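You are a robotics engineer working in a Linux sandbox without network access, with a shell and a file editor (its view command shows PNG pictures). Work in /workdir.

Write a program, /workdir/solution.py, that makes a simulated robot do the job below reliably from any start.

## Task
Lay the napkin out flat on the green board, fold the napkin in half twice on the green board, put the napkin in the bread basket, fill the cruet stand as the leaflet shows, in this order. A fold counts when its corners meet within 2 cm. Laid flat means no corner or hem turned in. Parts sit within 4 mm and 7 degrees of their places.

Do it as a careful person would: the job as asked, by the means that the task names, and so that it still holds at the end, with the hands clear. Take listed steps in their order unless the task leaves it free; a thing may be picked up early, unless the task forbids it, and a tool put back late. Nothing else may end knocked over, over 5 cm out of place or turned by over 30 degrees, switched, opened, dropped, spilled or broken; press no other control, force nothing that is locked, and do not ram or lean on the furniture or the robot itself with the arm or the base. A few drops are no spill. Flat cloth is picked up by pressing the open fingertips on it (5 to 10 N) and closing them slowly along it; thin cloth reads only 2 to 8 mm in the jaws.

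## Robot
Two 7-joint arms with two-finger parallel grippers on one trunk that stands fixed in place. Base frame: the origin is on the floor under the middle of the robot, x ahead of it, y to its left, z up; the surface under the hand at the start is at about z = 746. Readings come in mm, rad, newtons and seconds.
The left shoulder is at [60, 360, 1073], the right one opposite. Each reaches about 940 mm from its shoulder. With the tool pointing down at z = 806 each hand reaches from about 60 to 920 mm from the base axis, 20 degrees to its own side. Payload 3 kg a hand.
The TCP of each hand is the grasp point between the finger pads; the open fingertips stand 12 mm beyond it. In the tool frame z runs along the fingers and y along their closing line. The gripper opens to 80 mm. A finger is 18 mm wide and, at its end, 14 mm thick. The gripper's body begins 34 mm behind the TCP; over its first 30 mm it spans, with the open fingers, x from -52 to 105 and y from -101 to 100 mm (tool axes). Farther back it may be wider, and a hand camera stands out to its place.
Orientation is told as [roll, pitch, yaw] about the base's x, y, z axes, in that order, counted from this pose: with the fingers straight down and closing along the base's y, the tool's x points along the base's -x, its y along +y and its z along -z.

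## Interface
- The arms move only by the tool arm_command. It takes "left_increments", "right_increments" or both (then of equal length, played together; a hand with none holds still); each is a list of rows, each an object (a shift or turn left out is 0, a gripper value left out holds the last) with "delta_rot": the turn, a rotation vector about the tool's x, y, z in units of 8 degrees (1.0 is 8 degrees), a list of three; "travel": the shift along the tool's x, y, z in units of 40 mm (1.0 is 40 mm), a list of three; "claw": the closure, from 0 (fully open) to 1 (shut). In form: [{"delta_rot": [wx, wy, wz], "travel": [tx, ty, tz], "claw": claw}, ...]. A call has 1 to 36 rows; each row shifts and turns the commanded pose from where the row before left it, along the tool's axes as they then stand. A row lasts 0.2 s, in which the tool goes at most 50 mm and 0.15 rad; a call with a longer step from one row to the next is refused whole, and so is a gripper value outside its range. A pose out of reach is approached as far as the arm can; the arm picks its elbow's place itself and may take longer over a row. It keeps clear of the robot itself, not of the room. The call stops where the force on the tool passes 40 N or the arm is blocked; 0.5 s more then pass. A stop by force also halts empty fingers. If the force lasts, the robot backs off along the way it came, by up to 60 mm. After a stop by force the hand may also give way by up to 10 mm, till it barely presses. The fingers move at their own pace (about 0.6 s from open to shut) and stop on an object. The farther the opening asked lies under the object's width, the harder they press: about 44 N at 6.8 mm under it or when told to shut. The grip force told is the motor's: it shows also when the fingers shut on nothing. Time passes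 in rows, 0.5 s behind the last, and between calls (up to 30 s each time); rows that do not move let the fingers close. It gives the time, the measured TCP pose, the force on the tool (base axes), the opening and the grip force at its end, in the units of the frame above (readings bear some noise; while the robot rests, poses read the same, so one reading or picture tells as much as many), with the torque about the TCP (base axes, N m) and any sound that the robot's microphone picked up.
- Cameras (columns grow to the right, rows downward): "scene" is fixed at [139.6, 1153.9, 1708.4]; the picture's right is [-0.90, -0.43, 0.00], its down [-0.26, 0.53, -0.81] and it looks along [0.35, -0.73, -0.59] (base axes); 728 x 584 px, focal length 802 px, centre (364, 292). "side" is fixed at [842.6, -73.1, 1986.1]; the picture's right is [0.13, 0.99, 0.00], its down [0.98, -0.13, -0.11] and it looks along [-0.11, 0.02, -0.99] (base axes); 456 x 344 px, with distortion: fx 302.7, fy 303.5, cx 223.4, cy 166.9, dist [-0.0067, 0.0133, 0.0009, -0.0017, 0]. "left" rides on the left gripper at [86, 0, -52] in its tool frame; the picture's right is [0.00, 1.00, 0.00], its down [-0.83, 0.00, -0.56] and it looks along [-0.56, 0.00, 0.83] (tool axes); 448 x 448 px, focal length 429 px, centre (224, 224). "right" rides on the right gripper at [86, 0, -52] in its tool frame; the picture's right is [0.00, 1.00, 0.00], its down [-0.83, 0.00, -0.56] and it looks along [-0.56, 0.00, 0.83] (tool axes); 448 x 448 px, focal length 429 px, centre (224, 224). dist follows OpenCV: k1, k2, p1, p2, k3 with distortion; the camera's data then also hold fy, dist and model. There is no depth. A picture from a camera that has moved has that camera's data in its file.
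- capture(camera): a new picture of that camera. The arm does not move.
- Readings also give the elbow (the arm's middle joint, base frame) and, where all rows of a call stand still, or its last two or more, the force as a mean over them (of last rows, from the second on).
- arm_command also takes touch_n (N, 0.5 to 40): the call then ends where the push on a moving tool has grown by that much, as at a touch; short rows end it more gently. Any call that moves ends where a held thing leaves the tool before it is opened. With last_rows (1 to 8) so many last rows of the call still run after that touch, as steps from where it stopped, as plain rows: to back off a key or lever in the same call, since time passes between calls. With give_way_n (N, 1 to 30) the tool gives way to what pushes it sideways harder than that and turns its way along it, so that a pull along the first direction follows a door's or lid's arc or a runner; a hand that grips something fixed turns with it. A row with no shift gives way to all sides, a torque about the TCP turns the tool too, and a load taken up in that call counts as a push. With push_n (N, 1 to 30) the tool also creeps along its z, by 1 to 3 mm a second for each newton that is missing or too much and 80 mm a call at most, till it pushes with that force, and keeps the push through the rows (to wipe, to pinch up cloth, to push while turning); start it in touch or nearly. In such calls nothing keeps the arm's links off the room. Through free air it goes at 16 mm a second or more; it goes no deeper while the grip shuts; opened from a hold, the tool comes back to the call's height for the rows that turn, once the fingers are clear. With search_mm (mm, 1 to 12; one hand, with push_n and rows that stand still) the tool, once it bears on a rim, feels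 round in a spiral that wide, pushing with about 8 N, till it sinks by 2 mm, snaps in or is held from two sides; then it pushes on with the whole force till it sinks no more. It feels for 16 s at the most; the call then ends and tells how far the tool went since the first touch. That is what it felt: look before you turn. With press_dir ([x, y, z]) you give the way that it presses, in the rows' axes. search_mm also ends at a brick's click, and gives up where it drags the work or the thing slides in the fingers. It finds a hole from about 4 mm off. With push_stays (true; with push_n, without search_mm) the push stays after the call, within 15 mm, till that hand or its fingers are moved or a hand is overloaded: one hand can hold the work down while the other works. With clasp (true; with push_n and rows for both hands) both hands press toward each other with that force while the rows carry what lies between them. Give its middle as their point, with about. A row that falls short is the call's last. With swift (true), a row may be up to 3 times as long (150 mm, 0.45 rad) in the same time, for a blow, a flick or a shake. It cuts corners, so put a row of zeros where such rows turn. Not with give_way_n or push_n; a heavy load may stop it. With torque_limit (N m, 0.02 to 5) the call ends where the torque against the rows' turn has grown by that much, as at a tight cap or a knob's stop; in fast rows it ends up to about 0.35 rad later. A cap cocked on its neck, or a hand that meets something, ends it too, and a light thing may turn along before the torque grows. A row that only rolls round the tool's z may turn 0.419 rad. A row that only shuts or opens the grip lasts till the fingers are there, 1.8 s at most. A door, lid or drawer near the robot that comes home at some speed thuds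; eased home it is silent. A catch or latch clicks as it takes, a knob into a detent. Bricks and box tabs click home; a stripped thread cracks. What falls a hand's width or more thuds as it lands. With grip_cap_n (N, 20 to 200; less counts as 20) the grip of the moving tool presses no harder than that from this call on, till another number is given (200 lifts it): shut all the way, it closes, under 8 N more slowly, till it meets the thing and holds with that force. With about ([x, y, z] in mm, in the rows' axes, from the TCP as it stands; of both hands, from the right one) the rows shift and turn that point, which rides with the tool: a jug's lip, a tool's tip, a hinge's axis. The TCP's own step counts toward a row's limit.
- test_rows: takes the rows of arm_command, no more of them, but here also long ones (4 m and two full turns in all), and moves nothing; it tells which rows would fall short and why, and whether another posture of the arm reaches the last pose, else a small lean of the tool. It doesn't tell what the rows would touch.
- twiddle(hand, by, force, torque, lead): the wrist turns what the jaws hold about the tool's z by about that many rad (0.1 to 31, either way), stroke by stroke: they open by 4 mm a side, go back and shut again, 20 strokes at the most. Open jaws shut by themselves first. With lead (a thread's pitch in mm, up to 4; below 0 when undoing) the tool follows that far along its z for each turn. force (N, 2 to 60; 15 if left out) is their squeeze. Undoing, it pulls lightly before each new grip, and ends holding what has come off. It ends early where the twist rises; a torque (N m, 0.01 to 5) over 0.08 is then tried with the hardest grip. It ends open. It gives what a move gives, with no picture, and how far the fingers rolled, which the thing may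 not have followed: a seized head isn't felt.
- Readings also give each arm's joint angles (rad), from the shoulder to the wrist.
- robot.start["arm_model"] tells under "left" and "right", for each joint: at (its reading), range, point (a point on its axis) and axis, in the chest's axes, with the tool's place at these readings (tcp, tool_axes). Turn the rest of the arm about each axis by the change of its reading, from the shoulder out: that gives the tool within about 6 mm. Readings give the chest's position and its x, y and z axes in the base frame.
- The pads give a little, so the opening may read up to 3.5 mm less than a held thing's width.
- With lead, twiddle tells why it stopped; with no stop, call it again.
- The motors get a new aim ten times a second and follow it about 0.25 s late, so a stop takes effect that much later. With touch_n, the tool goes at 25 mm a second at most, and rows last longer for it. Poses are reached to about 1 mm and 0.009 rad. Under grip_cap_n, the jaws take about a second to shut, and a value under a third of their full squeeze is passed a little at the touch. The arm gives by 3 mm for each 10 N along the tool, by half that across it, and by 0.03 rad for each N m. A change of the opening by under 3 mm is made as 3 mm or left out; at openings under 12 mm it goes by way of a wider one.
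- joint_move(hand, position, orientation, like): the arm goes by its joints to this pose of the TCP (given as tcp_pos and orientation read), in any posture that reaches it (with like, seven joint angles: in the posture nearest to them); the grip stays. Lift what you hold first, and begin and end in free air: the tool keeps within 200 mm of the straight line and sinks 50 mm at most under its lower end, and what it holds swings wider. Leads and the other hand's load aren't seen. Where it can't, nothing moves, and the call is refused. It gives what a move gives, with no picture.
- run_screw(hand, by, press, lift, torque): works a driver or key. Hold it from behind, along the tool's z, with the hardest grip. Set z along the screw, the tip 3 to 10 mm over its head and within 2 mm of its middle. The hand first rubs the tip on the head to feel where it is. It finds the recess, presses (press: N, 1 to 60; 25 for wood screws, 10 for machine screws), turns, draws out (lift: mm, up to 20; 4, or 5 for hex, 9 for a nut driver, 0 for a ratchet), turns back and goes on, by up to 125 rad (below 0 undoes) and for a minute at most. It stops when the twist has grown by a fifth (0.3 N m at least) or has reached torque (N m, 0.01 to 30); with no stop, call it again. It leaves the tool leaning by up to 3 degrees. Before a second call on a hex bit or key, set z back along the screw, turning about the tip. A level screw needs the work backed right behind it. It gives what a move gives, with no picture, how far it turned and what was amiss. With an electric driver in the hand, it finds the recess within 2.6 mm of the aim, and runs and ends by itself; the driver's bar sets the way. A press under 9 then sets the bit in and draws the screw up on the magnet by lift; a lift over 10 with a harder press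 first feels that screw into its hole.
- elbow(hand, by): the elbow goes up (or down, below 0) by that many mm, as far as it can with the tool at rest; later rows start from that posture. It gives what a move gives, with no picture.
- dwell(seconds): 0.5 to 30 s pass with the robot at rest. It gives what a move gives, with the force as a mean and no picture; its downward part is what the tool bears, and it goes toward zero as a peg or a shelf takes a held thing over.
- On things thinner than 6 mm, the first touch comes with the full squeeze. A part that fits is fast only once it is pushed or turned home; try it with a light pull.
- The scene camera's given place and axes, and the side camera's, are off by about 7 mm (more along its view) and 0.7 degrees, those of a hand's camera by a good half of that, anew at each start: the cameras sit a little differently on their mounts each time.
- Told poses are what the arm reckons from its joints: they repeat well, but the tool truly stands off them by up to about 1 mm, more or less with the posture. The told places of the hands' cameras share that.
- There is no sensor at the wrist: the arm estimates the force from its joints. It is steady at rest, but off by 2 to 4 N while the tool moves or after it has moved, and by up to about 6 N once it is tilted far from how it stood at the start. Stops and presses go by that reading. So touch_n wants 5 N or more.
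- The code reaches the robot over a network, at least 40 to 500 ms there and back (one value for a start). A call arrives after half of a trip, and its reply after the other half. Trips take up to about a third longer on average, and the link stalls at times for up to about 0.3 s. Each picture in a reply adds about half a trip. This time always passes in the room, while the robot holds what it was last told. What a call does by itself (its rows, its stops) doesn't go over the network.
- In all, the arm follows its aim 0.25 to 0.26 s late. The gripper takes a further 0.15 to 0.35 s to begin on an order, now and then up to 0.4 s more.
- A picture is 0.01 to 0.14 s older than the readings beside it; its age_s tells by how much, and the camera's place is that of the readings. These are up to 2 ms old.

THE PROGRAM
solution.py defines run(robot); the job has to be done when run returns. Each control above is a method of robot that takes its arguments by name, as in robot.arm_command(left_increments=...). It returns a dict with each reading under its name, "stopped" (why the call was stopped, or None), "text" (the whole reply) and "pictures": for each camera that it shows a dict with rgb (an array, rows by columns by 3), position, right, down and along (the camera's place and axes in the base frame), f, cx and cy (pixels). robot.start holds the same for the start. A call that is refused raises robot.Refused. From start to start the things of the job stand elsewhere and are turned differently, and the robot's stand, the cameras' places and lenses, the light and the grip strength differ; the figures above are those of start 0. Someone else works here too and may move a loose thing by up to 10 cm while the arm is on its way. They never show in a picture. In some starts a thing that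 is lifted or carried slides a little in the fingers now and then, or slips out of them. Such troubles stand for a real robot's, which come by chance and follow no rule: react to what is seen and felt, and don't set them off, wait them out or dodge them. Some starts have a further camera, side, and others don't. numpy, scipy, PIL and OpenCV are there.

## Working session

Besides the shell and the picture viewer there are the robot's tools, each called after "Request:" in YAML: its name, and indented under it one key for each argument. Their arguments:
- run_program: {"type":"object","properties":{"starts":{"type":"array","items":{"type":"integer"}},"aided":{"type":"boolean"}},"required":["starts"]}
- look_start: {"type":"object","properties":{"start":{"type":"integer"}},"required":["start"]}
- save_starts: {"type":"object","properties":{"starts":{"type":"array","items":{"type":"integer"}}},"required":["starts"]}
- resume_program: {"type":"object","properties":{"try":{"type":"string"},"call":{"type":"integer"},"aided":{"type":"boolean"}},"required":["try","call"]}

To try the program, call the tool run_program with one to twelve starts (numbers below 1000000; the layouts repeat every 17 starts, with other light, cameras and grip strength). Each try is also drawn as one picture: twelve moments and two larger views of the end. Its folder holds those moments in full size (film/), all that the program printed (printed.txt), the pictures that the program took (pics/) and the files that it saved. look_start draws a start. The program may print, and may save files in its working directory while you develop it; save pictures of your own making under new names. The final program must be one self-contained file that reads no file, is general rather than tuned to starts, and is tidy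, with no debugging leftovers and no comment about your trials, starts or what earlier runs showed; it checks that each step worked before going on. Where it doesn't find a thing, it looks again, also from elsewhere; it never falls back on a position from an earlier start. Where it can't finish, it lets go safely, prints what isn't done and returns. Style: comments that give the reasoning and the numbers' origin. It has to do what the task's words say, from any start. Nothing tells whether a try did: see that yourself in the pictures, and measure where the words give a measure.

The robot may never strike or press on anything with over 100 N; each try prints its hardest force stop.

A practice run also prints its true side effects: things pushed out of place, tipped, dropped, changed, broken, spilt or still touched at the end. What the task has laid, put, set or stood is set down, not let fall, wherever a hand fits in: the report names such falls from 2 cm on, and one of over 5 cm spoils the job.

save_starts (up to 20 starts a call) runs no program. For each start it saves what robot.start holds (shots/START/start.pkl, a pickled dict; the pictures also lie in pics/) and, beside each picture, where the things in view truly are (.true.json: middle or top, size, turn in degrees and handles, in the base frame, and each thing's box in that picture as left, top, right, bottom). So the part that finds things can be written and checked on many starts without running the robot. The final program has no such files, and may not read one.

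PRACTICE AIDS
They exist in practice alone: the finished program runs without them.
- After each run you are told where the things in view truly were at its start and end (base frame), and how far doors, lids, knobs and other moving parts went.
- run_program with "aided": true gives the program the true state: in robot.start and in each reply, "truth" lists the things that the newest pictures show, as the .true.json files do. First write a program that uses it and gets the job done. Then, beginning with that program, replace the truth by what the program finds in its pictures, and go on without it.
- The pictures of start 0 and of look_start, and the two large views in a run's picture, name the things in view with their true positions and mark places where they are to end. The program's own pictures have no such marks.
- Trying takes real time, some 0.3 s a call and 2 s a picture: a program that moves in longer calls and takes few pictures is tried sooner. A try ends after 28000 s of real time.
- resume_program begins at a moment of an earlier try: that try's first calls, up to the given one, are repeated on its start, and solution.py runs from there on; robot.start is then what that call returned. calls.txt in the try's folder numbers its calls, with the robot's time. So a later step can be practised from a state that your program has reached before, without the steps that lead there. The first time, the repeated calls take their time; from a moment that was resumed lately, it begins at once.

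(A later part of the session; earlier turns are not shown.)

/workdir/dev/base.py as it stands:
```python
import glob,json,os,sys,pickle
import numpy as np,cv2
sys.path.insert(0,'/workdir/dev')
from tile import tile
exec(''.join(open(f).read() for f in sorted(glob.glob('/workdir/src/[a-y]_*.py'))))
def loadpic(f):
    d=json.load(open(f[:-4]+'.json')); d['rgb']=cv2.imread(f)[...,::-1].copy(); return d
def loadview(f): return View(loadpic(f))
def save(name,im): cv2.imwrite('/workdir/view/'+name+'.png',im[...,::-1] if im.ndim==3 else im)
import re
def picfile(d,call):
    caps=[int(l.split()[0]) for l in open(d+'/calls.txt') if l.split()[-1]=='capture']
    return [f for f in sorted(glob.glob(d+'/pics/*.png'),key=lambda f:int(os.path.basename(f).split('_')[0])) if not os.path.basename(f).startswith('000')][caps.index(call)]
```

```bash
cd /workdir; cat src/d_room.py src/e_survey.py
```

```text
# ----------------------------------------------------------------------------- obstacles and paths

BOARD_Z = 746.0             # the top of the board, as the task gives it
TABLE_Z = BOARD_Z - 6       # the board is 6 mm thick
REST = {"left": pose((360, 500), 1090), "right": pose((360, -500), 1090)}
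ELBOW_UP = [0.0, 0.0, 0.0, 2.1, 0.0, 1.06, 0.0]     # joint angles of an arm that lies in one upright plane


def rotation(degrees):
    return np.column_stack([heading(degrees), heading(degrees + 90)])


def outside(*excess):
    """Signed distance from a solid, given by how far each of its bounds is passed."""
    return np.sqrt(sum(np.maximum(e, 0) ** 2 for e in excess)) + np.minimum(np.maximum.reduce(excess), 0)


class Block:
    """An upright box that stands on the table."""

    def __init__(self, centre, yaw, half, top):
        self.centre, self.yaw, self.half, self.top = np.array(centre, float), yaw, np.array(half, float), top

    def local(self, points):
        return (np.asarray(points, float)[..., :2] - self.centre) @ rotation(self.yaw)

    def world(self, local):
        return self.centre + np.asarray(local, float) @ rotation(self.yaw).T

    def covers(self, xy, margin=0.0):
        return np.all(np.abs(self.local(xy)) < self.half + margin, -1)

    def corners(self):
        return self.world(self.half * [[1, 1], [-1, 1], [-1, -1], [1, -1]])

    def distance(self, points):
        beyond = np.abs(self.local(points)) - self.half
        return outside(beyond[..., 0], beyond[..., 1], points[..., 2] - self.top)


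class Basket(Block):
    """An open box with walls 15 mm thick."""

    def distance(self, points):
        beyond = (np.abs(self.local(points)) - self.half).max(-1)
        return outside(beyond, -15 - beyond, points[..., 2] - self.top)


class Post:
    """An upright cylinder that stands on the table."""

    def __init__(self, centre, radius, top):
        self.centre, self.radius, self.top = np.array(centre, float), radius, top

    def distance(self, points):
        return outside(np.linalg.norm(points[..., :2] - self.centre, axis=-1) - self.radius, points[..., 2] - self.top)


class Leaflet:
    """The leaflet, 265 mm high, leans back by 27 degrees from its foot. It stands behind the board's left half."""

    def __init__(self, board, gap=0.0, turn=0.0):
        self.foot = Block(board.world((board.half[0] + gap, 310)), board.yaw + turn, (0, 0), TABLE_Z)

    def distance(self, points):
        ahead, aside = np.moveaxis(self.foot.local(points), -1, 0)
        face = (points[..., 2] - TABLE_Z) * math.sin(0.45) - ahead * math.cos(0.45)
        return outside(face, -350 - aside, points[..., 2] - (TABLE_Z + 270))


class Planner(Arms):
    """Arms that find their way round what stands on the table, and round each other."""

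    def __init__(self, robot):
        super().__init__(robot)
        self.obstacles = []
        self.load = np.zeros((0, 3))    # outline of what is carried, in the tool's axes
        self.held = set()               # the hands that hold the cloth

    def clearance(self, poses, opening, obstacles=None):
        """The least gap between the hand and the room, for each pose. Fingertips may touch the table."""
        points = hand_points(poses, np.vstack([BODY, self.load, finger_points(opening)]))
        gap = points[..., :len(BODY) + len(self.load), 2].min(-1) - BOARD_Z
        for obstacle in self.obstacles if obstacles is None else obstacles:
            gap = np.minimum(gap, obstacle.distance(points).min(-1))
        return gap

    def passable(self, paths, opening, start=None):
        tracks = {}
        for hand in HANDS:
            path = np.vstack([(start or self.aim)[hand], *paths.get(hand, [])])
            tracks[hand] = blend(path, np.linspace(0, len(path) - 1, 43))
            if hand in paths:
                gap = self.clearance(tracks[hand], max(opening or 0, self.width(hand)))
                reach = reach_left(hand, tracks[hand])
                if gap.min() < min(15, gap[0] - 1, gap[-1] - 1) or reach.min() < min(5, reach[0] - 1, reach[-1] - 1):
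                    return False
        gap = [gap_between_arms(*pair) for pair in zip(tracks["left"][::3], tracks["right"][::3])]
        return min(gap) >= min(20, gap[0] - 1, max(gap[-1] - 1, 0))

    def route(self, goals, opening):
        """The lowest clear way to the goals: straight, in a bow round the shoulder, or up, across and down."""
        ways = [{hand: [goal] for hand, goal in goals.items()}]
        for near in (0.5, 0.8, 0.2):
            ways.append({h: [self.aim[h] + (goal - self.aim[h]) * near + [130, 0, 0, 0, 0, 0], goal] for h, goal in goals.items()})
        # The high ways are drawn in toward the rest if the reach is short.
        for pull, height in itertools.product((0.0, 0.12, 0.3), (850, 920, 990, 1060, 1130)):
            ways.append({})
            for hand, goal in goals.items():
                ends = [raised(p, max(0.0, height - p[2])) for p in (self.aim[hand], goal)]
                for end in ends:
                    end[:2] += pull * (REST[hand][:2] - end[:2])
                ways[-1][hand] = ends + [goal]
        return next((way for way in ways if self.passable(way, opening)), None)

    def lift_elbow(self, hand):
        """The elbow wanders aside as the tool turns, into the other arm's way. Joints 2 and 3 tell how far."""
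        joints = self.now[hand + "_joint angles"]
        if abs(math.sin(joints[1]) * math.sin(joints[2])) > 0.17:
            self.now = self.robot.elbow(hand=hand, by=300)

    def wound_up(self, hand):
        """Passing the upright, the upper arm may wind round by half a turn, and so may the forearm while the wrist is straight.

        Either brings joints near their ends. It is put right once the hand is empty."""
        _, _, upper_arm, _, forearm, wrist, _ = self.now[hand + "_joint angles"]
        empty = hand not in self.held and not len(self.load)
        return empty and (abs(upper_arm) > 1.3 or abs(forearm) > 2.75 or wrist < -0.25)

    def unwind(self, hand):
        """A move by the joints strays from its line, so it is made only high above everything."""
        for goal in (self.aim[hand], REST[hand]):
            if self.wound_up(hand) and goal[2] > 1080:
                if way := self.route({hand: goal}, None):
                    self.move(way)
                if self.at(hand)[2] < 1000:
                    self.move({hand: raised(self.aim[hand], 1060 - self.aim[hand][2])}, 25)
                if self.at(hand)[2] > 1000 and gap_between_arms(self.at("left"), self.at("right")) > 30:
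                    with contextlib.suppress(self.robot.Refused):
                        angles = Rotation.from_matrix(axes(goal) @ TOOL_DOWN).as_euler("xyz")
                        self.now = self.robot.joint_move(hand=hand, position=goal[:3].tolist(), orientation=angles.tolist(), like=ELBOW_UP)
                        self.aim[hand] = goal.copy()
                debug("unwind", hand, goal, self.now[hand + "_joint angles"], self.at(hand) - goal)

    def go(self, goals, opening=None, step=45.0):
        """Travel through free air. An empty hand that is in the way goes to its rest first."""
        for _ in range(2):
            for hand in goals:
                self.unwind(hand)
            way = self.route(goals, opening)
            for hand in sorted(set(HANDS) - set(self.held), key=lambda h: (h in goals, h)):
                if way is None and (aside := self.route({hand: REST[hand]}, None)) and not self.move(aside, step):
                    way = self.route(goals, opening)
            stopped = "no clear way" if way is None else self.move(way, step, opening)
            if not any(map(self.wound_up, goals)):
                break
        for hand in goals:
            self.lift_elbow(hand)
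        return stopped


# ----------------------------------------------------------------------------- board, table and cameras

BOARD_HALF = np.array([205.0, 210.0])       # the board measures 410 by 420 mm
BASKET_Z = TABLE_Z + 5                      # the floor of the bread basket


def enclosing_block(xy, top):
    """The smallest rectangle round some points, with its first axis the one nearer to the base's x."""
    centre, _, angle = cv2.minAreaRect(np.asarray(xy, np.float32))
    block = Block(centre, wrap(angle, 90), (0, 0), top)
    block.half = np.abs(block.local(xy)).max(0)
    return block


def find_basket(view):
    """The bread basket, 245 mm square and 40 mm high, is much browner than the table. None if it is not in full view."""
    plan = Plan(view, view.locate(view.centre, TABLE_Z), 300, TABLE_Z + 38)
    smooth = cv2.blur(plan.rgb, (3, 3))
    logs = np.log(np.maximum(smooth, 0) + 12)
    brown = logs[..., 0] - logs[..., 2]
    table = np.percentile(brown[plan.seen & ~is_green(smooth)], 35)
    mask = (brown > table + 0.25) & (pinkness(smooth) < 0.1) & plan.seen
    mask = largest(opened(ndimage.binary_fill_holes(closed(opened(mask, 2), 3)), 8))
    if mask.sum() < 200 ** 2:
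        return None
    box = enclosing_block(plan.xy[mask], TABLE_Z + 42)
    return Basket(box.centre, box.yaw, box.half, box.top) if np.abs(box.half - 122).max() < 12 else None


def board_in(views, around, half):
    """The rectangle round the largest green patch that the views show together, or None."""
    plans = [Plan(view, around, half, BOARD_Z) for view in views]
    green = np.any([is_green(cv2.blur(plan.rgb, (5, 5))) & plan.seen for plan in plans], 0)
    green = largest(opened(closed(green, 3), 28))
    return enclosing_block(plans[0].xy[green], BOARD_Z) if green.sum() > 150 ** 2 else None


def board_edges(view, board):
    """Pixels where the green ends, searched across the four sides of the expected board."""
    offsets = np.arange(-16, 16.1, 0.5)
    found = []
    for axis, sign in itertools.product((0, 1), (1, -1)):
        local = np.zeros((60, len(offsets), 2))
        local[..., 1 - axis] = np.linspace(-0.94, 0.94, 60)[:, None] * board.half[1 - axis]
        local[..., axis] = sign * (board.half[axis] + offsets)
        points = on_level(board.world(local), BOARD_Z)
        colours = view.colours(points)
        for line, colour, shown in zip(points, colours, view.shows(points).all(1)):
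            green = ndimage.uniform_filter1d(colour[:, 1] - colour[:, 0], 3)
            inside, beyond = np.median(green[:10]), np.median(green[-10:])
            if shown and is_green(colour[:10].mean(0)) and -0.02 < redness(colour[-10:].mean(0)) < 0.2:
                last = np.nonzero(green > (inside + beyond) / 2)[0][-1]
                if last < len(green) - 1:
                    part = (green[last] - (inside + beyond) / 2) / (green[last] - green[last + 1])
                    found.append((*view.project(line[last] + part * (line[last + 1] - line[last])), axis, sign))
    return np.reshape(found, (-1, 4))


def calibrate(views, board):
    """Fit the board and both cameras' mounts to the board's edges, seen by each hand from several sides."""
    def unpack(x):
        return {"left": x[:6], "right": x[6:12]}, Block(x[12:14], x[14], x[15:17], BOARD_Z)

    def beyond(x):
        mounts, block = unpack(x)
        parts = []
        for (hand, view), points in zip(views, edges):
            view.correct(mounts[hand])
            axis, sign = points[:, 2].astype(int), points[:, 3]
            # The outline is the board's rounded top edge, or its foot where the camera sees that side.
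            parts.append(np.minimum(*[sign * block.local(view.locate(points[:, :2], z))[np.arange(len(axis)), axis]
                                      for z in (BOARD_Z - 1, TABLE_Z + 1)]) - block.half[axis])
        return np.concatenate(parts)

    def misfit(x):
        # The mounts are off by some 3 mm (more along the view) and 0.3 degrees. The 50 or so points of an edge
        # share the arm's error of about 0.7 mm, so together they count as one measurement. The board's size
        # tells how far away the cameras are, unless it is plainly another board.
        size = x[15:17] - BOARD_HALF
        return np.r_[x[:12] / np.tile([3, 3, 7, 0.3, 0.3, 0.3], 2), weights * beyond(x) / 0.7 / math.sqrt(50),
                     size / 0.5 * (np.abs(board.half - BOARD_HALF).max() < 8)]

    x = np.r_[np.zeros(12), board.centre, board.yaw, board.half]
    for spread in (10, 3, 2):
        edges = [board_edges(view, unpack(x)[1]) for _, view in views]
        weights = 1 / (1 + (beyond(x) / spread) ** 2)
        x = optimize.least_squares(misfit, x, x_scale="jac").x
    errors = np.abs(beyond(x))
    if len(errors) < 400 or np.median(errors) > 1.5:
        raise GiveUp("the board's edges do not fit a rectangle")
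    return unpack(x)


class Worker(Planner):
    """The arms with their cameras, and what they have found out about the table."""

    def __init__(self, robot):
        super().__init__(robot)
        self.mounts = {hand: np.zeros(6) for hand in HANDS}
        self.board = self.basket = None
        self.table_edge = -BOARD_HALF[0] - 40      # along the board's first axis

    def surface(self, xy):
        if self.basket and self.basket.covers(xy):
            return BASKET_Z
        return BOARD_Z if self.board.covers(xy) else TABLE_Z

    def picture(self, hand):
        """The hand camera's view, without what the other arm covers."""
        view = View(self.robot.capture(camera=hand)["pictures"][hand], self.mounts[hand], self.width(hand))
        other = other_hand(hand)
        body, wrist = hand_points(self.at(other), BODY), wrist_centres(other, self.at(other))
        ball = box_points((-60, 60), (-60, 60), (-60, 60), 120)
        for solid in (body[BODY[:, 2] > -125], np.vstack([body[BODY[:, 2] <= -125], wrist + ball]),
                      np.vstack([wrist + ball, self.now[other + "_elbow"] + ball])):
            view.hide(solid)
        return view

    def look(self, hand, target, distance, yaw, slant=0.0):
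        """A picture of a point, from as near to the wished side as the arm gets. Empty hands only."""
        wishes = sorted(itertools.product((0, 20, -20, 45, -45, 90, -90), (0, 8, 16, 24, -8, -16), (1, 0.9, 1.15)),
                        key=lambda w: abs(w[0]) / 3 + abs(w[1]) + 100 * abs(w[2] - 1))
        poses = np.array([camera_pose(target, distance * far, yaw + turn, slant + more) for turn, more, far in wishes])
        poses = poses[reach_left(hand, poses) > 15]
        for p in poses[self.clearance(poses, 80) > 20][:4]:
            if not self.go({hand: p}, 80) or self.clearance(self.at(hand), 80) > 20 > norm(self.at(hand)[:3] - p[:3]) / 3:
                return self.picture(hand)
        raise GiveUp(f"the {hand} hand finds no place to look from")

    def find_board(self):
        """Roughly from the first pictures, then from above, searching the table if need be."""
        self.obstacles = [Block((700, 0), 0, (450, 900), 900)]
        views = [View(picture, opening=80 if name in HANDS else None) for name, picture in self.robot.start["pictures"].items()]
        guess = board_in(views, (600, 0), 550)
        self.go({"left": REST["left"]})
        for spot in ([guess.centre] if guess else []) + [(600, 0), (600, 300), (600, -300)]:
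            for _ in range(3):
                guess = board_in([self.look("right", on_level(spot, BOARD_Z) - [15, 0, 0], 520, 180)], spot, 400)
                if guess is None:
                    break
                if norm(guess.centre - spot) < 25:
                    return guess
                spot = guess.centre
        raise GiveUp("no green board is to be seen")

    def survey(self):
        self.board = self.find_board()
        self.keep_to_board()
        views = []
        for hand, side in (("right", 1), ("left", -1)):
            for local, distance, yaw, slant in (((-15, 0), 500, 180, 0), ((0, 0), 480, 100, 15), ((0, 0), 520, 15, 25),
                                                ((-165, -165), 240, 45, 15), ((-165, -165), 240, 150, 0)):
                with contextlib.suppress(GiveUp):
                    views.append((hand, self.look(hand, on_level(self.board.world(local), BOARD_Z), distance, yaw * side, slant)))
            self.go({hand: REST[hand]})
        self.mounts, self.board = calibrate(views, self.board)
        self.keep_to_board()

    def keep_to_board(self):
        """Until they are found, bottles (140 mm) may stand anywhere left of the board, and low things right of it."""
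        board = self.board
        self.obstacles = [Block(board.world((0, board.half[1] + 400)), board.yaw, (600, 400), TABLE_Z + 145), Leaflet(board),
                          self.basket or Block(board.world((0, -board.half[1] - 400)), board.yaw, (600, 400), TABLE_Z + 70)]

    def locate_basket(self):
        spots = [self.basket.centre] if self.basket else []
        for spot in [*spots, *self.board.world([(250, -360), (150, -360), (250, -260), (250, -450), (0, -360), (100, 0)])]:
            with contextlib.suppress(GiveUp):
                if basket := find_basket(self.look("right", on_level(spot, TABLE_Z + 20), 500, 170)):
                    debug("basket", basket.centre, basket.yaw, basket.half)
                    self.basket = basket
                    return self.keep_to_board()
        raise GiveUp("the bread basket is not to be seen")

    def feel_table_edge(self):
        """Touch the table's front with the shut fingers; the outer one stands 14 mm before the TCP."""
        def spot(u, z):
            return pose(self.board.world((u, -60)), z, self.board.yaw + 90)
        for start in (self.table_edge - 34, self.table_edge - 70):
            if self.go({"right": spot(start, TABLE_Z + 50)}, 0) or self.move({"right": spot(start, TABLE_Z + 2)}, 5, touch_n=8):
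                self.move({"right": spot(start, TABLE_Z + 50)}, 15)
                continue
            touched = self.move({"right": spot(-self.board.half[0] - 20, TABLE_Z + 2)}, 3, touch_n=6)
            edge = self.board.local(self.at("right"))[0] + 14
            debug("edge", edge, self.force("right"), touched)
            self.move({"right": [spot(edge - 24, TABLE_Z + 2), spot(edge - 24, TABLE_Z + 60)]}, 15)
            if touched:
                self.table_edge = edge
                return
        raise GiveUp("the table's front edge is not to be felt")
```

```bash
cd /workdir; cat dev/tile.py; cat > dev/k5.py <<'E'
exec(open('/workdir/dev/base.py').read())
d='/workdir/runs/102_start85'
ims=[cv2.imread(picfile(d,c))[...,::-1] for c in (104,124,143,113)]
save('a',np.hstack(ims))
E
python dev/k5.py; sed -n 100,126p runs/102_start85/calls.txt
```

```text
import sys,cv2,numpy as np
def tile(ims,cols,size=None,labels=None):
    out=[]
    for i,im in enumerate(ims):
        if size: 
            k=size/max(im.shape[:2]); im=cv2.resize(im,None,fx=k,fy=k,interpolation=cv2.INTER_CUBIC if k>1 else cv2.INTER_AREA)
        if im.ndim==2: im=cv2.cvtColor(im,cv2.COLOR_GRAY2BGR)
        im=im.copy()
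        if labels: cv2.putText(im,str(labels[i]),(4,16),0,.5,(0,255,255),1,cv2.LINE_AA)
        out.append(im)
    H=max(i.shape[0] for i in out); W=max(i.shape[1] for i in out)
    cols=min(cols,len(out)); rows=-(-len(out)//cols)
    M=np.zeros((rows*H,cols*W,3),np.uint8)
    for i,im in enumerate(out): M[i//cols*H:i//cols*H+im.shape[0],i%cols*W:i%cols*W+im.shape[1]]=im
    return M
if __name__=='__main__':
    out,cols,size,*fs=sys.argv[1:]
    cv2.imwrite(out,tile([cv2.imread(f) for f in fs],int(cols),int(size),['/'.join(f.split('/')[-3:]).replace('pics/','').replace('runs/','') for f in fs]))
100 251.3 s arm_command
101 252.8 s arm_command
102 253.0 s capture
103 261.9 s arm_command
104 262.1 s capture
105 263.9 s arm_command
106 264.9 s arm_command
107 271.6 s arm_command
108 273.2 s elbow
109 273.6 s capture
110 275.4 s arm_command
111 275.7 s capture
112 277.6 s arm_command
113 277.8 s capture
114 279.6 s arm_command
115 279.8 s capture
116 283.8 s arm_command
117 284.0 s capture
118 288.7 s arm_command
119 289.0 s capture
120 292.0 s arm_command
121 292.2 s capture
122 312.4 s arm_command
123 314.6 s elbow
124 314.8 s capture
125 317.0 s arm_command
126 317.9 s arm_command
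```

View /workdir/view/a.png

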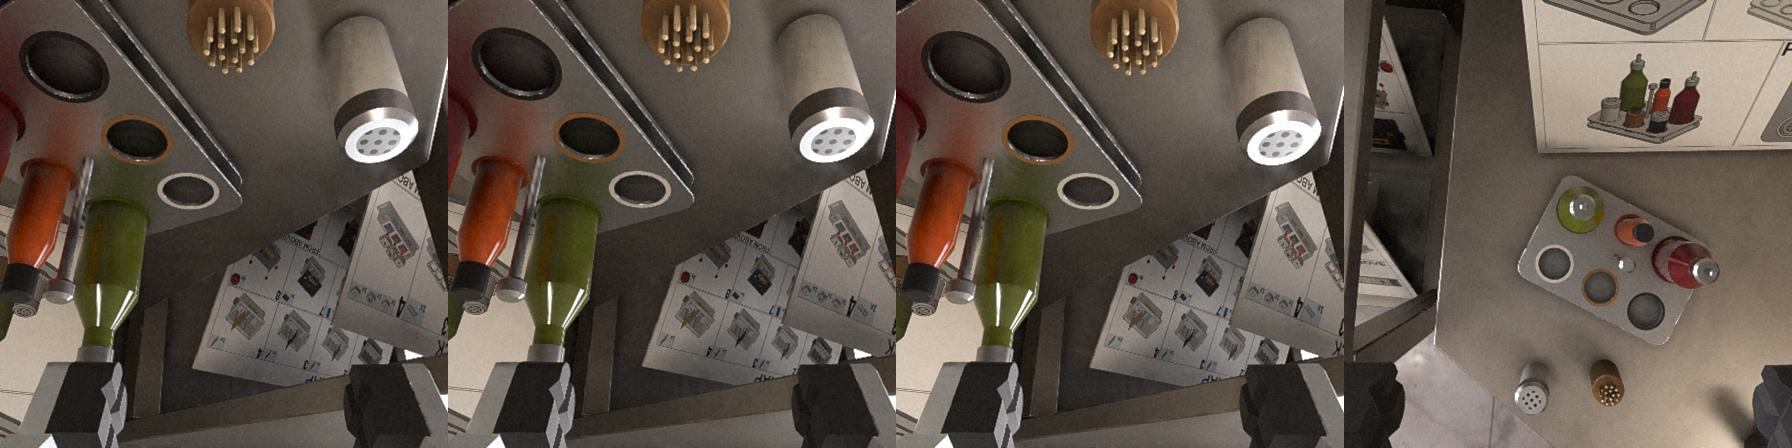

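```bash
cd /workdir; cat src/f_napkin.py src/f_shape.py
```

```text
# ----------------------------------------------------------------------------- seeing the napkin

SIDE = 334.0            # the napkin is a square of 22 checks and a narrow stripe along each hem
CHECK = 14.7


class Napkin:
    """The cloth as one picture from above shows it."""

    def __init__(self, view, board):
        self.plan = plan = Plan(view, view.locate(view.centre, BOARD_Z), 360, BOARD_Z + 1)
        self.pink = cv2.GaussianBlur(pinkness(plan.rgb), (0, 0), 0.8)
        on_board = board.covers(plan.xy, -4)
        # Left of the board stand red bottles. White checks are closed over where they look like the table.
        allowed = plan.seen & (board.local(plan.xy)[..., 1] < board.half[1] + 5)
        coloured = opened((self.pink > 0.14) & allowed, 1)
        plain = on_board & (self.pink > -0.25) & allowed
        cloth = opened(np.where(on_board, closed(plain, 2), closed(coloured | plain, 11)), 3)
        labels, count = ndimage.label(cloth)
        reds = np.bincount(labels[cloth & (self.pink > 0.5)], minlength=count + 1)
        self.mask = ndimage.binary_fill_holes(labels == np.argmax(reds)) & (reds.max() > 300)
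        self.area = float(self.mask.sum())
        self.cut = plan.xy[self.mask & grown(~plan.seen, 3)]    # where the view ends before the cloth does
        if self.area:
            contour = max(cv2.findContours(self.mask.astype(np.uint8), cv2.RETR_EXTERNAL, cv2.CHAIN_APPROX_NONE)[0], key=len)
            self.outline = contour[:, 0] + plan.origin
            self.box = enclosing_block(self.outline, BOARD_Z)

    def quad(self):
        """Where lines fitted to the outline's four sides meet: far left, near left, near right and far right."""
        local, lines = self.box.local(self.outline) / self.box.half, []
        for axis, sign in ((1, 1), (0, -1), (1, -1), (0, 1)):
            side = self.outline[(sign * local[:, axis] > 0.6) & (np.abs(local[:, 1 - axis]) < 0.75)]
            if len(side) < 40:
                return self.box.corners()
            dx, dy, x, y = cv2.fitLine(side.astype(np.float32), cv2.DIST_HUBER, 0, 0.01, 0.01).ravel()
            lines.append((-dy, dx, y * dx - x * dy))
        lines = np.array(lines, float)
        return np.array([np.linalg.lstsq(lines[[i - 1, i], :2], lines[[i - 1, i], 2], rcond=None)[0] for i in range(4)])

    def nearest(self, point):
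        return self.outline[np.argmin(np.linalg.norm(self.outline - point, axis=1))]

    def depth(self):
        return ndimage.distance_transform_edt(self.mask)

    def inside(self, point, margin):
        """The nearest place that has cloth all round it for that far, or for as far as there is any."""
        places = self.plan.xy[self.depth >= min(margin, self.depth.max())]
        return places[np.argmin(np.linalg.norm(places - point, axis=1))]

    def edge(self, facing):
        """The left and the right end of what lies within 15 mm of a ruler that is pushed against the cloth along a bearing."""
        ahead, aside = (self.outline @ rotation(facing)).T
        touching = aside[ahead < ahead.min() + 15]
        return np.array([[ahead.min(), touching.max()], [ahead.min(), touching.min()]]) @ rotation(facing).T

    def like_hem(self, points, ways):
        """From 0 to 1: how much of the pattern inside these outline points is that of flat checks which run along `ways`."""
        along, inward = np.meshgrid(np.arange(-28, 29, 2.0), np.arange(4, 33, 2.0))
        values = self.plan.at(self.pink, points[:, None] + along.reshape(-1, 1) * ways[:, None] + inward.reshape(-1, 1) * (ways @ rotation(90))[:, None])
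        values -= values.mean(1, keepdims=True)
        waves = [2 * np.abs(np.mean(values * np.exp(1j * math.pi / CHECK * axis.ravel()), 1)) ** 2 for axis in (along, inward)]
        return 2 * np.sqrt(waves[0] * waves[1]) / (values.var(1) + 1e-6)

    def hem_spots(self):
        """Places just inside a flat hem, each with the bearing into the cloth. Those farthest from a corner come first."""
        ring = self.outline[::4].astype(float)
        ways = np.roll(ring, -6, 0) - np.roll(ring, 6, 0)
        ways /= np.linalg.norm(ways, axis=1, keepdims=True) + 1e-9
        hem = ndimage.uniform_filter1d(self.like_hem(ring, ways), 5, mode="wrap") > 0.5
        square = np.sum((np.roll(ways, -7, 0) @ rotation(-90)) * np.roll(ways, 7, 0), 1) > 0.93
        spots = []
        for first in np.nonzero(hem & ~np.roll(hem, 1))[0]:
            run = (np.arange(np.argmin(np.roll(hem, -first))) + first) % len(ring)
            # A flat hem ends 25 mm beyond such a run: squarely at a corner, or else in a ridge, where it may still be taken.
            before, after = square.take(first - np.arange(9), mode="wrap").any(), square.take(run[-1] + np.arange(9), mode="wrap").any()
            run, onward = (run, 1) if before else (run[::-1], -1)
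            far = np.linalg.norm(ring[run] - ring[run[0]], axis=1)
            wish = far[-1] / 2 if before == after else np.clip(far[-1] + 4, 64, SIDE / 2 - 20)
            i = np.argmin(np.abs(far - wish))
            inward = ways[run[max(i - 2, 0)]] @ rotation(90)
            if far[-1] > (25 if before == after else 10):
                spots.append((far[i], ring[run[i]] + rotation(bearing(inward)) @ (21, onward * (wish - far[i])), bearing(inward)))
        return [spot[1:] for spot in sorted(spots, key=lambda spot: -spot[0])]

    def gap_to_outline(self, points):
        return np.linalg.norm(np.asarray(points)[..., None, :] - self.outline, axis=-1).min(-1)

    def sides(self):
        """The lengths of the quad's left, near, right and far side."""
        return np.linalg.norm(self.quad - np.roll(self.quad, -1, 0), axis=1)

    def dents(self):
        """How far the outline stays from each of the quad's corners, and from its sides at the worst place."""
        along = np.linspace(self.quad, np.roll(self.quad, 1, 0), 12)[2:-2]
        return self.gap_to_outline(self.quad), self.gap_to_outline(along).max()

    def unevenness(self):
        """The worst local stretch of the checks inside the quad. A flap that lies on top breaks their even run."""
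        along = np.stack(np.meshgrid(*[np.arange(7, side - 7, 2.0) for side in (self.sides()[::2].mean(), self.sides()[1::2].mean())]))
        s, t = (along / (along.max((1, 2), keepdims=True) + 8))[..., None]
        a, b, c, d = self.quad
        values = self.plan.at(self.pink, (a + (b - a) * s) * (1 - t) + (d + (c - d) * s) * t)
        values -= ndimage.gaussian_filter(values, 8)
        waves = ndimage.gaussian_filter(values * np.exp(-1j * math.pi / CHECK * along), (0, 5, 5), mode="constant")[:, 4:-4, 4:-4]
        slips = [np.angle(shifted / waves[:, 1:, 1:]) for shifted in (waves[:, :-1, 1:], waves[:, 1:, :-1])]
        return float(np.hypot(*slips).max()) / 2 * CHECK / math.pi

    def lies_open(self):
        """No hem is turned in, which would shorten two sides by at least a check."""
        return self.area > 0.94 * SIDE ** 2 and self.sides().min() > SIDE - 11 and self.dents()[1] < 12


STATION = np.array([550.0, 0.0])    # where the cloth is hung up, midway between the shoulders
HANG_Z = 1325.0                     # as high as an upright hand gets there; the cloth's diagonal hangs clear from it
HORIZON = 900.0                     # lower down the bottles show behind the hanging cloth


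def at_station(view):
    """Where each pixel's ray passes the station."""
    rays, home = view.rays(np.stack(np.indices(view.seen.shape)[::-1], -1)), STATION - view.position[:2]
    return view.position + rays * (norm(home) / (rays[..., :2] @ unit(home)))[..., None]


def hanging_outline(view, empty):
    """What is pinker than in the same view without the cloth, or much darker. Checks that are neither are closed over."""
    now, then = (cv2.GaussianBlur(v.rgb.astype(np.float32), (0, 0), 1) for v in (view, empty))
    places = at_station(view)
    near = (np.linalg.norm(places[..., :2] - STATION, axis=-1) < 150) & (places[..., 2] > HORIZON) & view.seen
    # The camera sets its exposure anew; the least of some neighbours forgives a pixel's shift.
    darker = np.log((cv2.erode(then.mean(-1), disc(1)) + 12) / (now.mean(-1) + 12))
    darker -= np.median(darker[~near & (then.max(-1) < 240)])
    pinker = pinkness(now) - cv2.dilate(pinkness(then), disc(1))
    changed = near & ((darker > 0.3) | opened(pinker > 0.12, 1))
    red = changed & (pinker > 0.3)
    changed &= grown(red, 40)
    labels, count = ndimage.label(closed(changed, 14))
    reds = np.bincount(labels[red], minlength=count + 1)
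    return ndimage.binary_fill_holes(labels == np.argmax(reds)) & (reds.max() > 100)


class Drape:
    """The shape of the hanging cloth, carved out of the outlines that it shows while the holding hand turns it.

    `points` are the middles of 4 mm cubes, round the holder's axis and as they would stand with its yaw at 0."""

    def __init__(self, sights):
        ticks = np.arange(-140.0, 141, 4)
        points = np.stack(np.meshgrid(ticks, ticks, np.arange(HORIZON, HORIZON + 270, 4)), -1).reshape(-1, 3)
        # The cloth sways a little from one picture to the next, so each outline is given 3 mm more.
        misses = sum(sample(grown(outline, 4), view.project(self.turned(points, yaw))) < 0.5 for view, outline, yaw in sights)
        self.points = points[misses == 0]
        # A tip may be lost in the one view that sees it edge-on.
        self.with_tips = points[misses <= 1]

    @staticmethod
    def turned(points, yaw):
        return np.concatenate([STATION + points[..., :2] @ rotation(yaw).T, points[..., 2:]], -1)

    def lag(self, view, outline, yaw):
        """By how many degrees the cloth stands turned against the hand in this view."""
        seen = grown(outline, 4)[::8, ::8]

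        def misfit(more):
            pixels = np.clip((view.project(self.turned(self.points, yaw + more)) / 8).round().astype(int), 0, len(seen) - 1)
            expected = np.zeros_like(seen)
            expected[pixels[:, 1], pixels[:, 0]] = True
            return (expected ^ seen).sum() + abs(more) / 2
        return min(range(-36, 37, 3), key=misfit)

    def tip(self):
        points = self.with_tips
        lowest = points[points[:, 2] <= np.sort(points[:, 2])[3]]
        return np.median(lowest, 0)

    def bite(self, way, lowest, above):
        """Where level fingers that come along a bearing take the lowest tip, or else the fold that stands out toward them.

        Returns that point, so far above the cloth's end, and how thick the cloth is there across the fingers."""
        points = self.with_tips if lowest else self.points
        along, across = (points[:, :2] @ rotation(way)).T
        end = self.tip() if lowest else points[np.argmin(np.c_[along, points[:, 2]] @ heading(25))]
        depth, level = end[:2] @ heading(way) + (-3 if lowest else 26), end[2] + above
        taken = across[(np.abs(points[:, 2] - level) < 7) & (along < depth + 10) & (np.linalg.norm(points[:, :2] - end[:2], axis=1) < 70)]
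        if not len(taken):
            return end, math.inf
        aside = end[:2] @ heading(way + 90) if lowest else (taken.min() + taken.max()) / 2
        return np.r_[rotation(way) @ (depth, aside), level], 2 * np.abs(taken - aside).max()
```

```bash
cd /workdir; cat src/g_handle.py
```

```text
# ----------------------------------------------------------------------------- handling the napkin

PINCH_OPENING = 46.0    # a shorter span of flat cloth does not buckle: the fingers just slide over it
FINGERTIP = 13.5        # the TCP's height when the fingertips rest on one layer
PATIENCE = 3000.0       # seconds for the napkin, which is some seven times what it needs if all goes well
OVERHANG = 17.0         # of a hem over the table's edge: enough for the pads, and not drooping out of their reach


def backed(p, distance):
    """The pose drawn back along its own fingers."""
    return p - np.r_[axes(p)[:, 2] * distance, 0, 0, 0]


def reaching(hand, p):
    """The pose, leaning as far as it takes to bring the wrist neither too far from the shoulder nor too near."""
    p = p.copy()
    while -999 < reach_left(hand, p) < 15 and norm(p[4:]) < 60:
        away = p[:2] - SHOULDER[hand][:2]
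        p[4:] += 3 * unit(away) * (1 if norm(away) > 450 else -1)
    return p


def by_tip(xy, z, yaw, lean, way, opening):
    """The pose that has the end of one finger's pad at a point, with the other finger toward `way`."""
    p = pose((0, 0), 0, yaw, lean)
    _, across, along = axes(p).T
    p[:3] = np.r_[xy, z] + across * np.sign(across[:2] @ way) * opening / 2 - along * 12
    return p


class Hold:
    """How a hand holds a hem by its faces: closing along `way`, with its camera outward.

    Leaning about the closing line leaves the pads as they are; a positive `aside` draws the wrist away from the shoulder.
    That spares the elbow, and the wrist, which bends back by only 33 degrees, when the hand is almost before its shoulder."""

    def __init__(self, hand, way, edge):
        self.way, self.edge, self.yaw, self.aside = way, edge, bearing(way) - 90 * OUTWARD[hand], 0.0
        self.aside = min((20 - reach_left(hand, self.at(edge, BOARD_Z, 35, 79))) / 2.2, 20)
        if edge[1] * OUTWARD[hand] > 160:
            self.aside = max(self.aside, (edge[1] * OUTWARD[hand] - 130) / 10)

    def at(self, xy, z, tilt, opening=0, wider=0.0):
        """The pose with the near fingertip at a point."""
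        tip = Rotation.from_rotvec(np.r_[self.way[1], -self.way[0], 0] * tilt, degrees=True).as_matrix()
        p = pose_from(np.zeros(3), tip @ axes(pose((0, 0), 0, self.yaw, heading(self.yaw) * (wider - self.aside))), self.yaw)
        return by_tip(xy, z + abs(self.aside) / 6, p[3], p[4:], self.way, opening)


class Cloth:
    """Seeing the napkin, taking it, letting it go, smoothing it and sliding it.

    A pinch from above leaves a lasting crease and a long tail. So it serves only to pick the heap up;
    to be laid or folded, a hem is slid a little over the table's front edge and taken by its faces."""

    def __init__(self, worker):
        self.worker, self.board = worker, worker.board
        self.missed = []                                # where pinches have just failed
        self.cramped = 0                                # how often an arm has fallen short at the table's edge
        self.place = self.board.world((-80, -350))      # where to look for the napkin first

    def see(self):
        """The napkin from above. It is searched for if it is not where it was left."""
        worker = self.worker
        self.let_go()
        if worker.now["time"] > PATIENCE:
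            raise GiveUp("the napkin takes too long")
        worker.go({"left": REST["left"]})
        for spot in [self.place, *self.board.world([(0, 0), (-80, -350), (200, -360), (-200, -100), (200, 0)])]:
            napkin = None
            with contextlib.suppress(GiveUp):
                for _ in range(3):
                    # The fingers cover the picture's near corners, so the napkin is kept toward its far side.
                    napkin = Napkin(worker.look("right", on_level(spot - (70, 0), BOARD_Z), 550, 180), self.board)
                    snap(napkin)
                    if napkin.area:
                        self.place = (napkin.outline.min(0) + napkin.outline.max(0)) / 2
                    if not len(napkin.cut):
                        break
                    spot = self.place + 35 * unit(napkin.cut.mean(0) - self.place) * (norm(self.place - spot) < 45)
            if napkin and napkin.area:
                return napkin
        raise GiveUp("the napkin is not to be seen")

    def feasible(self, hand, poses, opening):
        """Within reach, clear of the room, and not so far across that the forearm would bar the other arm."""
        good = (reach_left(hand, poses) > 10) & (poses[:, 1] * OUTWARD[hand] > -230)
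        if good.any():
            good[good] = self.worker.clearance(poses[good], opening) > 6
        return good

    def level(self, xy, way, opening):
        """Whether both fingertips stand on one level, behind the table's edge."""
        tips = [xy + way * side * (opening / 2 + 12) for side in (1, -1)]
        return self.overhang(tips).max() < -3 and len(set(map(self.worker.surface, tips))) == 1

    def press_on(self, poses, opening, gap=3):
        """Set the fingertips on the cloth and let them settle evenly. A strong push would overshoot on its way in."""
        worker = self.worker
        stopped = (worker.go({h: backed(p, 60) for h, p in poses.items()}, opening) or
                   worker.move({h: backed(p, gap) for h, p in poses.items()}, 15) or
                   worker.grip(poses, [opening] * (8 + gap // 2), push_n=6, give_way_n=1, grip_cap_n=20))
        if stopped:
            debug("press stopped", stopped[:70], poses)
            self.back_off(poses)
        return not stopped

    def back_off(self, hands):
        self.worker.move({h: backed(self.worker.aim[h], 55) for h in hands}, 20)

    def pinch(self, napkin, by_hem):
        """Press the right hand's open fingertips on the cloth and close them along it: along a hem, or well inside.

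        Returns whether it was on a hem."""
        worker, plans = self.worker, []
        opening = PINCH_OPENING + 10 * min(len(self.missed), 3)
        for rank, (xy, inward) in enumerate(napkin.hem_spots() if by_hem else []):
            plans += [(10 * rank + 15 * abs(turns) - 300, xy, wrap(inward - 60) + 60 + 180 * turns) for turns in (0, 1, -1)]
        depth = napkin.depth[::10, ::10]
        inner = depth > min(40, depth.max() - 10)
        for xy, deep in zip(napkin.plan.xy[::10, ::10][inner], depth[inner]):
            cost = norm(xy - (500, -250)) / 20 - min(deep, 70)
            plans += [(cost + abs(wrap(yaw - 90 - 90 * len(self.missed), 180)) / 30, xy, yaw) for yaw in (0, 45, 90, 135)]
        for _, xy, yaw in sorted(plans, key=lambda plan: plan[0] + sum(100 * (norm(plan[1] - spot) < 25) for spot in self.missed)):
            p = reaching("right", pose(xy, worker.surface(xy) + FINGERTIP, yaw))
            if self.level(xy, heading(yaw + 90), opening) and self.feasible("right", p[None], opening)[0]:
                break
        else:
            raise GiveUp("the napkin lies out of reach")
        if self.press_on({"right": p}, opening, gap=14):
            # A stop halts the jaws where they are, and half shut they would read as if they held something.
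            if worker.grip(["right"], [opening] * 2 + list(np.linspace(opening, 0, 13)[1:]) + [0] * 2, push_n=10):
                worker.grip(["right"], [0] * 5)
            worker.held.add("right")
            debug("pinch", p, napkin.plan.at(napkin.depth, xy[None]), worker.width("right"))
            self.carry([{"right": raised(worker.aim["right"], 50)}], 12)
        self.missed = [] if worker.held else self.missed + [xy]
        return by_hem and napkin.gap_to_outline(xy) < 35

    def play(self, stations, step=30.0):
        """Carry the cloth through a list of poses if that way is clear."""
        clear = self.worker.passable({h: [station[h] for station in stations] for h in stations[0]}, 0)
        if not clear:
            debug("play no clear way", stations)
        return clear and self.carry(stations, step)

    def carry(self, stations, step):
        """Move the holding hands through a list of poses. False if one was stopped or has lost the cloth."""
        worker = self.worker
        stopped = worker.move({h: [station[h] for station in stations] for h in stations[0]}, step)
        lost = {hand for hand in worker.held if not 0.5 < worker.width(hand) < 25}
        worker.held -= lost
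        if stopped or lost:
            debug("play", str(stopped)[:60], lost, {h: worker.at(h) for h in stations[0]})
        return not stopped and not lost

    def release(self):
        """Open the hands, which are low over the table, and lift them off the cloth."""
        worker, hands = self.worker, sorted(self.worker.held)
        if hands:
            worker.grip(hands, [10, 20, 30, 40, 50, 50, 50])
            worker.held.clear()
            worker.move({h: reaching(h, raised(worker.aim[h], 60)) for h in hands}, 20)

    def let_go(self):
        """Set down anyhow whatever is still held: near the board's middle or, if there is no way there, straight below."""
        worker = self.worker
        if len(worker.held) == 1:
            worker.go({other_hand(hand): REST[other_hand(hand)] for hand in worker.held})
        if worker.held:
            apart = 125 * (len(worker.held) - 1)
            down = {h: reaching(h, pose(self.board.world((-60, OUTWARD[h] * apart - 40)), BOARD_Z + 40, -90 * OUTWARD[h])) for h in worker.held}
            if worker.route(down, 50) is None:
                down = {h: raised(worker.aim[h], min(0.0, BOARD_Z + 50 - worker.aim[h][2])) for h in down}
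            worker.go(down, step=25)
            self.place = np.mean([worker.aim[h][:2] for h in down], 0)
            self.release()

    def smooth(self, tip, outward):
        """Turn a curled corner out. Tilted, the inner finger holds the cloth while the outer one opens over the flap."""
        worker, plans = self.worker, []
        for hand, half_turns, lean, slant in itertools.product(HANDS, (-1, 0, 1), (0, 10, -10, 20, -20), (0, 12, -12, 24, -24)):
            out = heading(bearing(outward) + slant)
            heel, yaw = tip - out * 44, wrap(bearing(out) - 90, 180) + 180 * half_turns
            path = np.array([by_tip(heel, worker.surface(heel) + high + abs(lean) / 7, yaw, out * tilt + heading(yaw) * lean, out, opening + 28)
                             for high, tilt, opening in ((40, 14, 6), (6, 14, 6), (-0.5, 14, 6), (-0.5, 7, 22), (-0.5, 4, 28), (0, -3, 28))])
            if self.level(heel + out * 28, out, 28) and self.feasible(hand, path, 28).all():
                plans.append((2 * abs(lean) + abs(slant) + abs(yaw + 45 * OUTWARD[hand]) / 10 + 10 * (hand == "left"), hand, path))
        debug("smooth", tip, len(plans), plans and min(plan[0] for plan in plans))
        if plans:
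            _, hand, path = min(plans, key=lambda plan: plan[0])
            if not (worker.go({hand: path[0]}, 6) or worker.move({hand: path[1]}, 12) or
                    worker.move({hand: path[2:]}, 3.5, [6, 6, 22, 28, 28])):
                worker.wait(0.5)
            self.back_off([hand])

    def tracks(self, spots, pivot, goal, turn):
        """The ways of hands that press on the cloth at these spots while it slides, or None if there is no room for them."""
        if len(spots) == 2:
            # Two hands press with shut fingers and keep their cameras away from each other.
            line = wrap(bearing(spots["left"] - spots["right"]) - 90) + 90
            opening, yaws = 0, {"left": [line - 180], "right": [line]}
        else:
            opening, yaws = 80, {"right": [45 - turn / 2 + more for more in (0, 45, -45, 90, -90, 135)]}
        middle, tracks = np.mean(list(spots.values()), 0), {}
        for hand, spot in spots.items():
            for yaw in yaws[hand] if self.board.covers(spot, -10) else []:
                # Where one hand is behind the other, both lean apart to make room for their wrists.
                track = np.array([pose(pivot + (goal - pivot) * part + rotation(turn * part) @ (spot - pivot), BOARD_Z + FINGERTIP + 1,
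                                       yaw + turn * part, rotation(turn * part) @ unit(middle - spot) * (10, 0)) for part in np.linspace(0, 1, 10)])
                if hand not in tracks and self.feasible(hand, track, opening).all():
                    tracks[hand] = track
        return tracks if len(tracks) == len(spots) else None

    def pairs(self, napkin, middle, facing):
        """Spots for both hands on a line across a bearing. The left hand may have to make room for the bottles."""
        for left, slant in itertools.product((115, 90, 60, 30), (0, 25, -25)):
            across = heading(facing + 90 + slant)
            spots = {"left": napkin.inside(middle + across * left, 28), "right": napkin.inside(middle - across * min(230 - left, 135), 28)}
            if norm(spots["left"] - spots["right"]) > 185:
                yield spots

    def slide(self, choices, pivot, goal, turn):
        """Press on the cloth and drag it, so that `pivot` comes to `goal` and it turns round that.

        Each choice is a spot for the right hand or for both; the first one that there is room for is taken."""
        worker = self.worker
        tracks = next(filter(None, (self.tracks(spots, pivot, goal, turn) for spots in choices)), None)
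        debug("slide", pivot, goal, turn, tracks and [track[0][:2] for track in tracks.values()])
        if not tracks or not self.press_on({h: track[0] for h, track in tracks.items()}, 80 * (len(tracks) == 1)):
            return False
        stopped = worker.move({h: track[1:] - track[0] + worker.aim[h] for h, track in tracks.items()}, 12, push_n=8)
        self.back_off(tracks)
        self.place = goal + rotation(turn) @ (self.place - pivot)
        return not stopped

    def centre(self, napkin, goal, turn):
        """Bring the cloth's middle to a goal and turn it. It is drawn by its leading part, since pushed cloth rucks up."""
        middle = napkin.box.centre
        ahead = middle + unit(goal - middle) * min(norm(goal - middle) * 2, 70)
        return (abs(turn) > 8 and self.slide(self.pairs(napkin, ahead, self.board.yaw - turn / 2), middle, goal, turn) or
                self.slide([{"right": napkin.inside(spot, 50)} for spot in np.linspace(ahead, goal, 4)], middle, goal, np.clip(turn, -30, 30)))

    def on_edge(self, u, v):
        return self.board.world((self.worker.table_edge + u, v))

    def overhang(self, xy):
        return self.worker.table_edge - self.board.local(xy)[..., 0]

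    def at_edge(self, holds, *stations):
        """Paths for the near fingertips; a station is its distance behind the edge, its height, the tilt and the opening."""
        return {h: [hold.at(hold.edge + heading(self.board.yaw) * u, TABLE_Z + high, tilt, opening) for u, high, tilt, opening in stations]
                for h, hold in holds.items()}

    def apart(self, poses):
        """The poses moved apart till the hands have the room that they are given on free ways."""
        gap = gap_between_arms(poses["left"], poses["right"]) if len(poses) == 2 else math.inf
        return {h: p + np.r_[heading(self.board.yaw + 90) * OUTWARD[h] * max(0.0, 30 - gap) * 0.6, 0, 0, 0, 0] for h, p in poses.items()}

    def scoop(self, spots, way, thickest, steep=False):
        """Bring the near finger up under the overhanging cloth and close the far one on it. `spots` are the v's.

        Returns each hand's hold, or None if the jaws are empty or read more than `thickest`."""
        worker = self.worker
        holds = {h: Hold(h, way, self.on_edge(0, v)) for h, v in spots.items()}
        # Hands at the two corners of a narrow end must lean apart by 4 degrees each, on the mean.
        close = len(spots) == 2 and spots["left"] - spots["right"] < 200
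        asides = np.maximum([hold.aside for hold in holds.values()], -4 if close else 6 * (self.cramped % 3))
        for hold, aside in zip(holds.values(), asides - (asides.mean() + 4) * close):
            hold.aside = aside
        along = functools.partial(self.at_edge, holds)
        # Close to the robot an upright tool is in line with the forearm, where the wrist may flip; so it comes in tilted.
        # Hands that are far apart are too near their shoulders for that, and tilt as they go down.
        first, then = (22, 22) if close or len(spots) == 1 else (0, 12)
        if worker.go(self.apart({h: path[0] for h, path in along((70, 110, first, 79)).items()}), 79):
            return None
        # The hem droops by up to 18 mm. The tilt keeps the far finger above the cloth; close to the robot
        # there is less room for it, since the gripper's body must stay above the robot's own base, also as it leans aside.
        most = max(abs(hold.aside) for hold in holds.values())
        low, tilt = (-25, 29) if self.on_edge(0, 0)[0] > 290 else (-19.5 + most / 5.5, 21 - most / 14)
        # Where there is room, a `steep` far finger comes down from above. It drags less of the top layer into the jaws.
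        last = np.clip((self.on_edge(0, 0)[0] - 250) / 4, 0, 20) * steep + 22
        stopped = (worker.move(along((-32, 35, then, 79)), 25) or worker.move(along((-32, low, tilt, 79), (-3.5, low, tilt, 79)), 10) or
                   worker.move(along((-3, -9, 29, 79), (-3, 6, 29, 79)), 5) or
                   worker.move(along((1, 6, last, 0)), 3, [79, 0]) or worker.grip(spots, [0] * 4, grip_cap_n=20))
        debug("scoop", stopped, [worker.width(h) for h in spots], [hold.aside for hold in holds.values()],
              [worker.now[h + "_joint angles"][2:6] for h in spots])
        if not stopped and all(0.5 < worker.width(h) < thickest for h in spots):
            worker.held.update(holds)
            return holds
        self.cramped += "short" in (stopped or "")
        self.leave_edge(holds)
        return None

    def leave_edge(self, holds):
        worker = self.worker
        worker.move(self.at_edge(holds, (-3, 10, 22, 70)), 6, [min(map(worker.width, holds)), 70])
        worker.held.clear()
        worker.move(self.at_edge(holds, (-30, 16, 20, 70), (-30, 40, 14, 70), (70, 110, 14, 70)), 15)
        worker.move(self.apart({h: worker.aim[h] for h in holds}))
```

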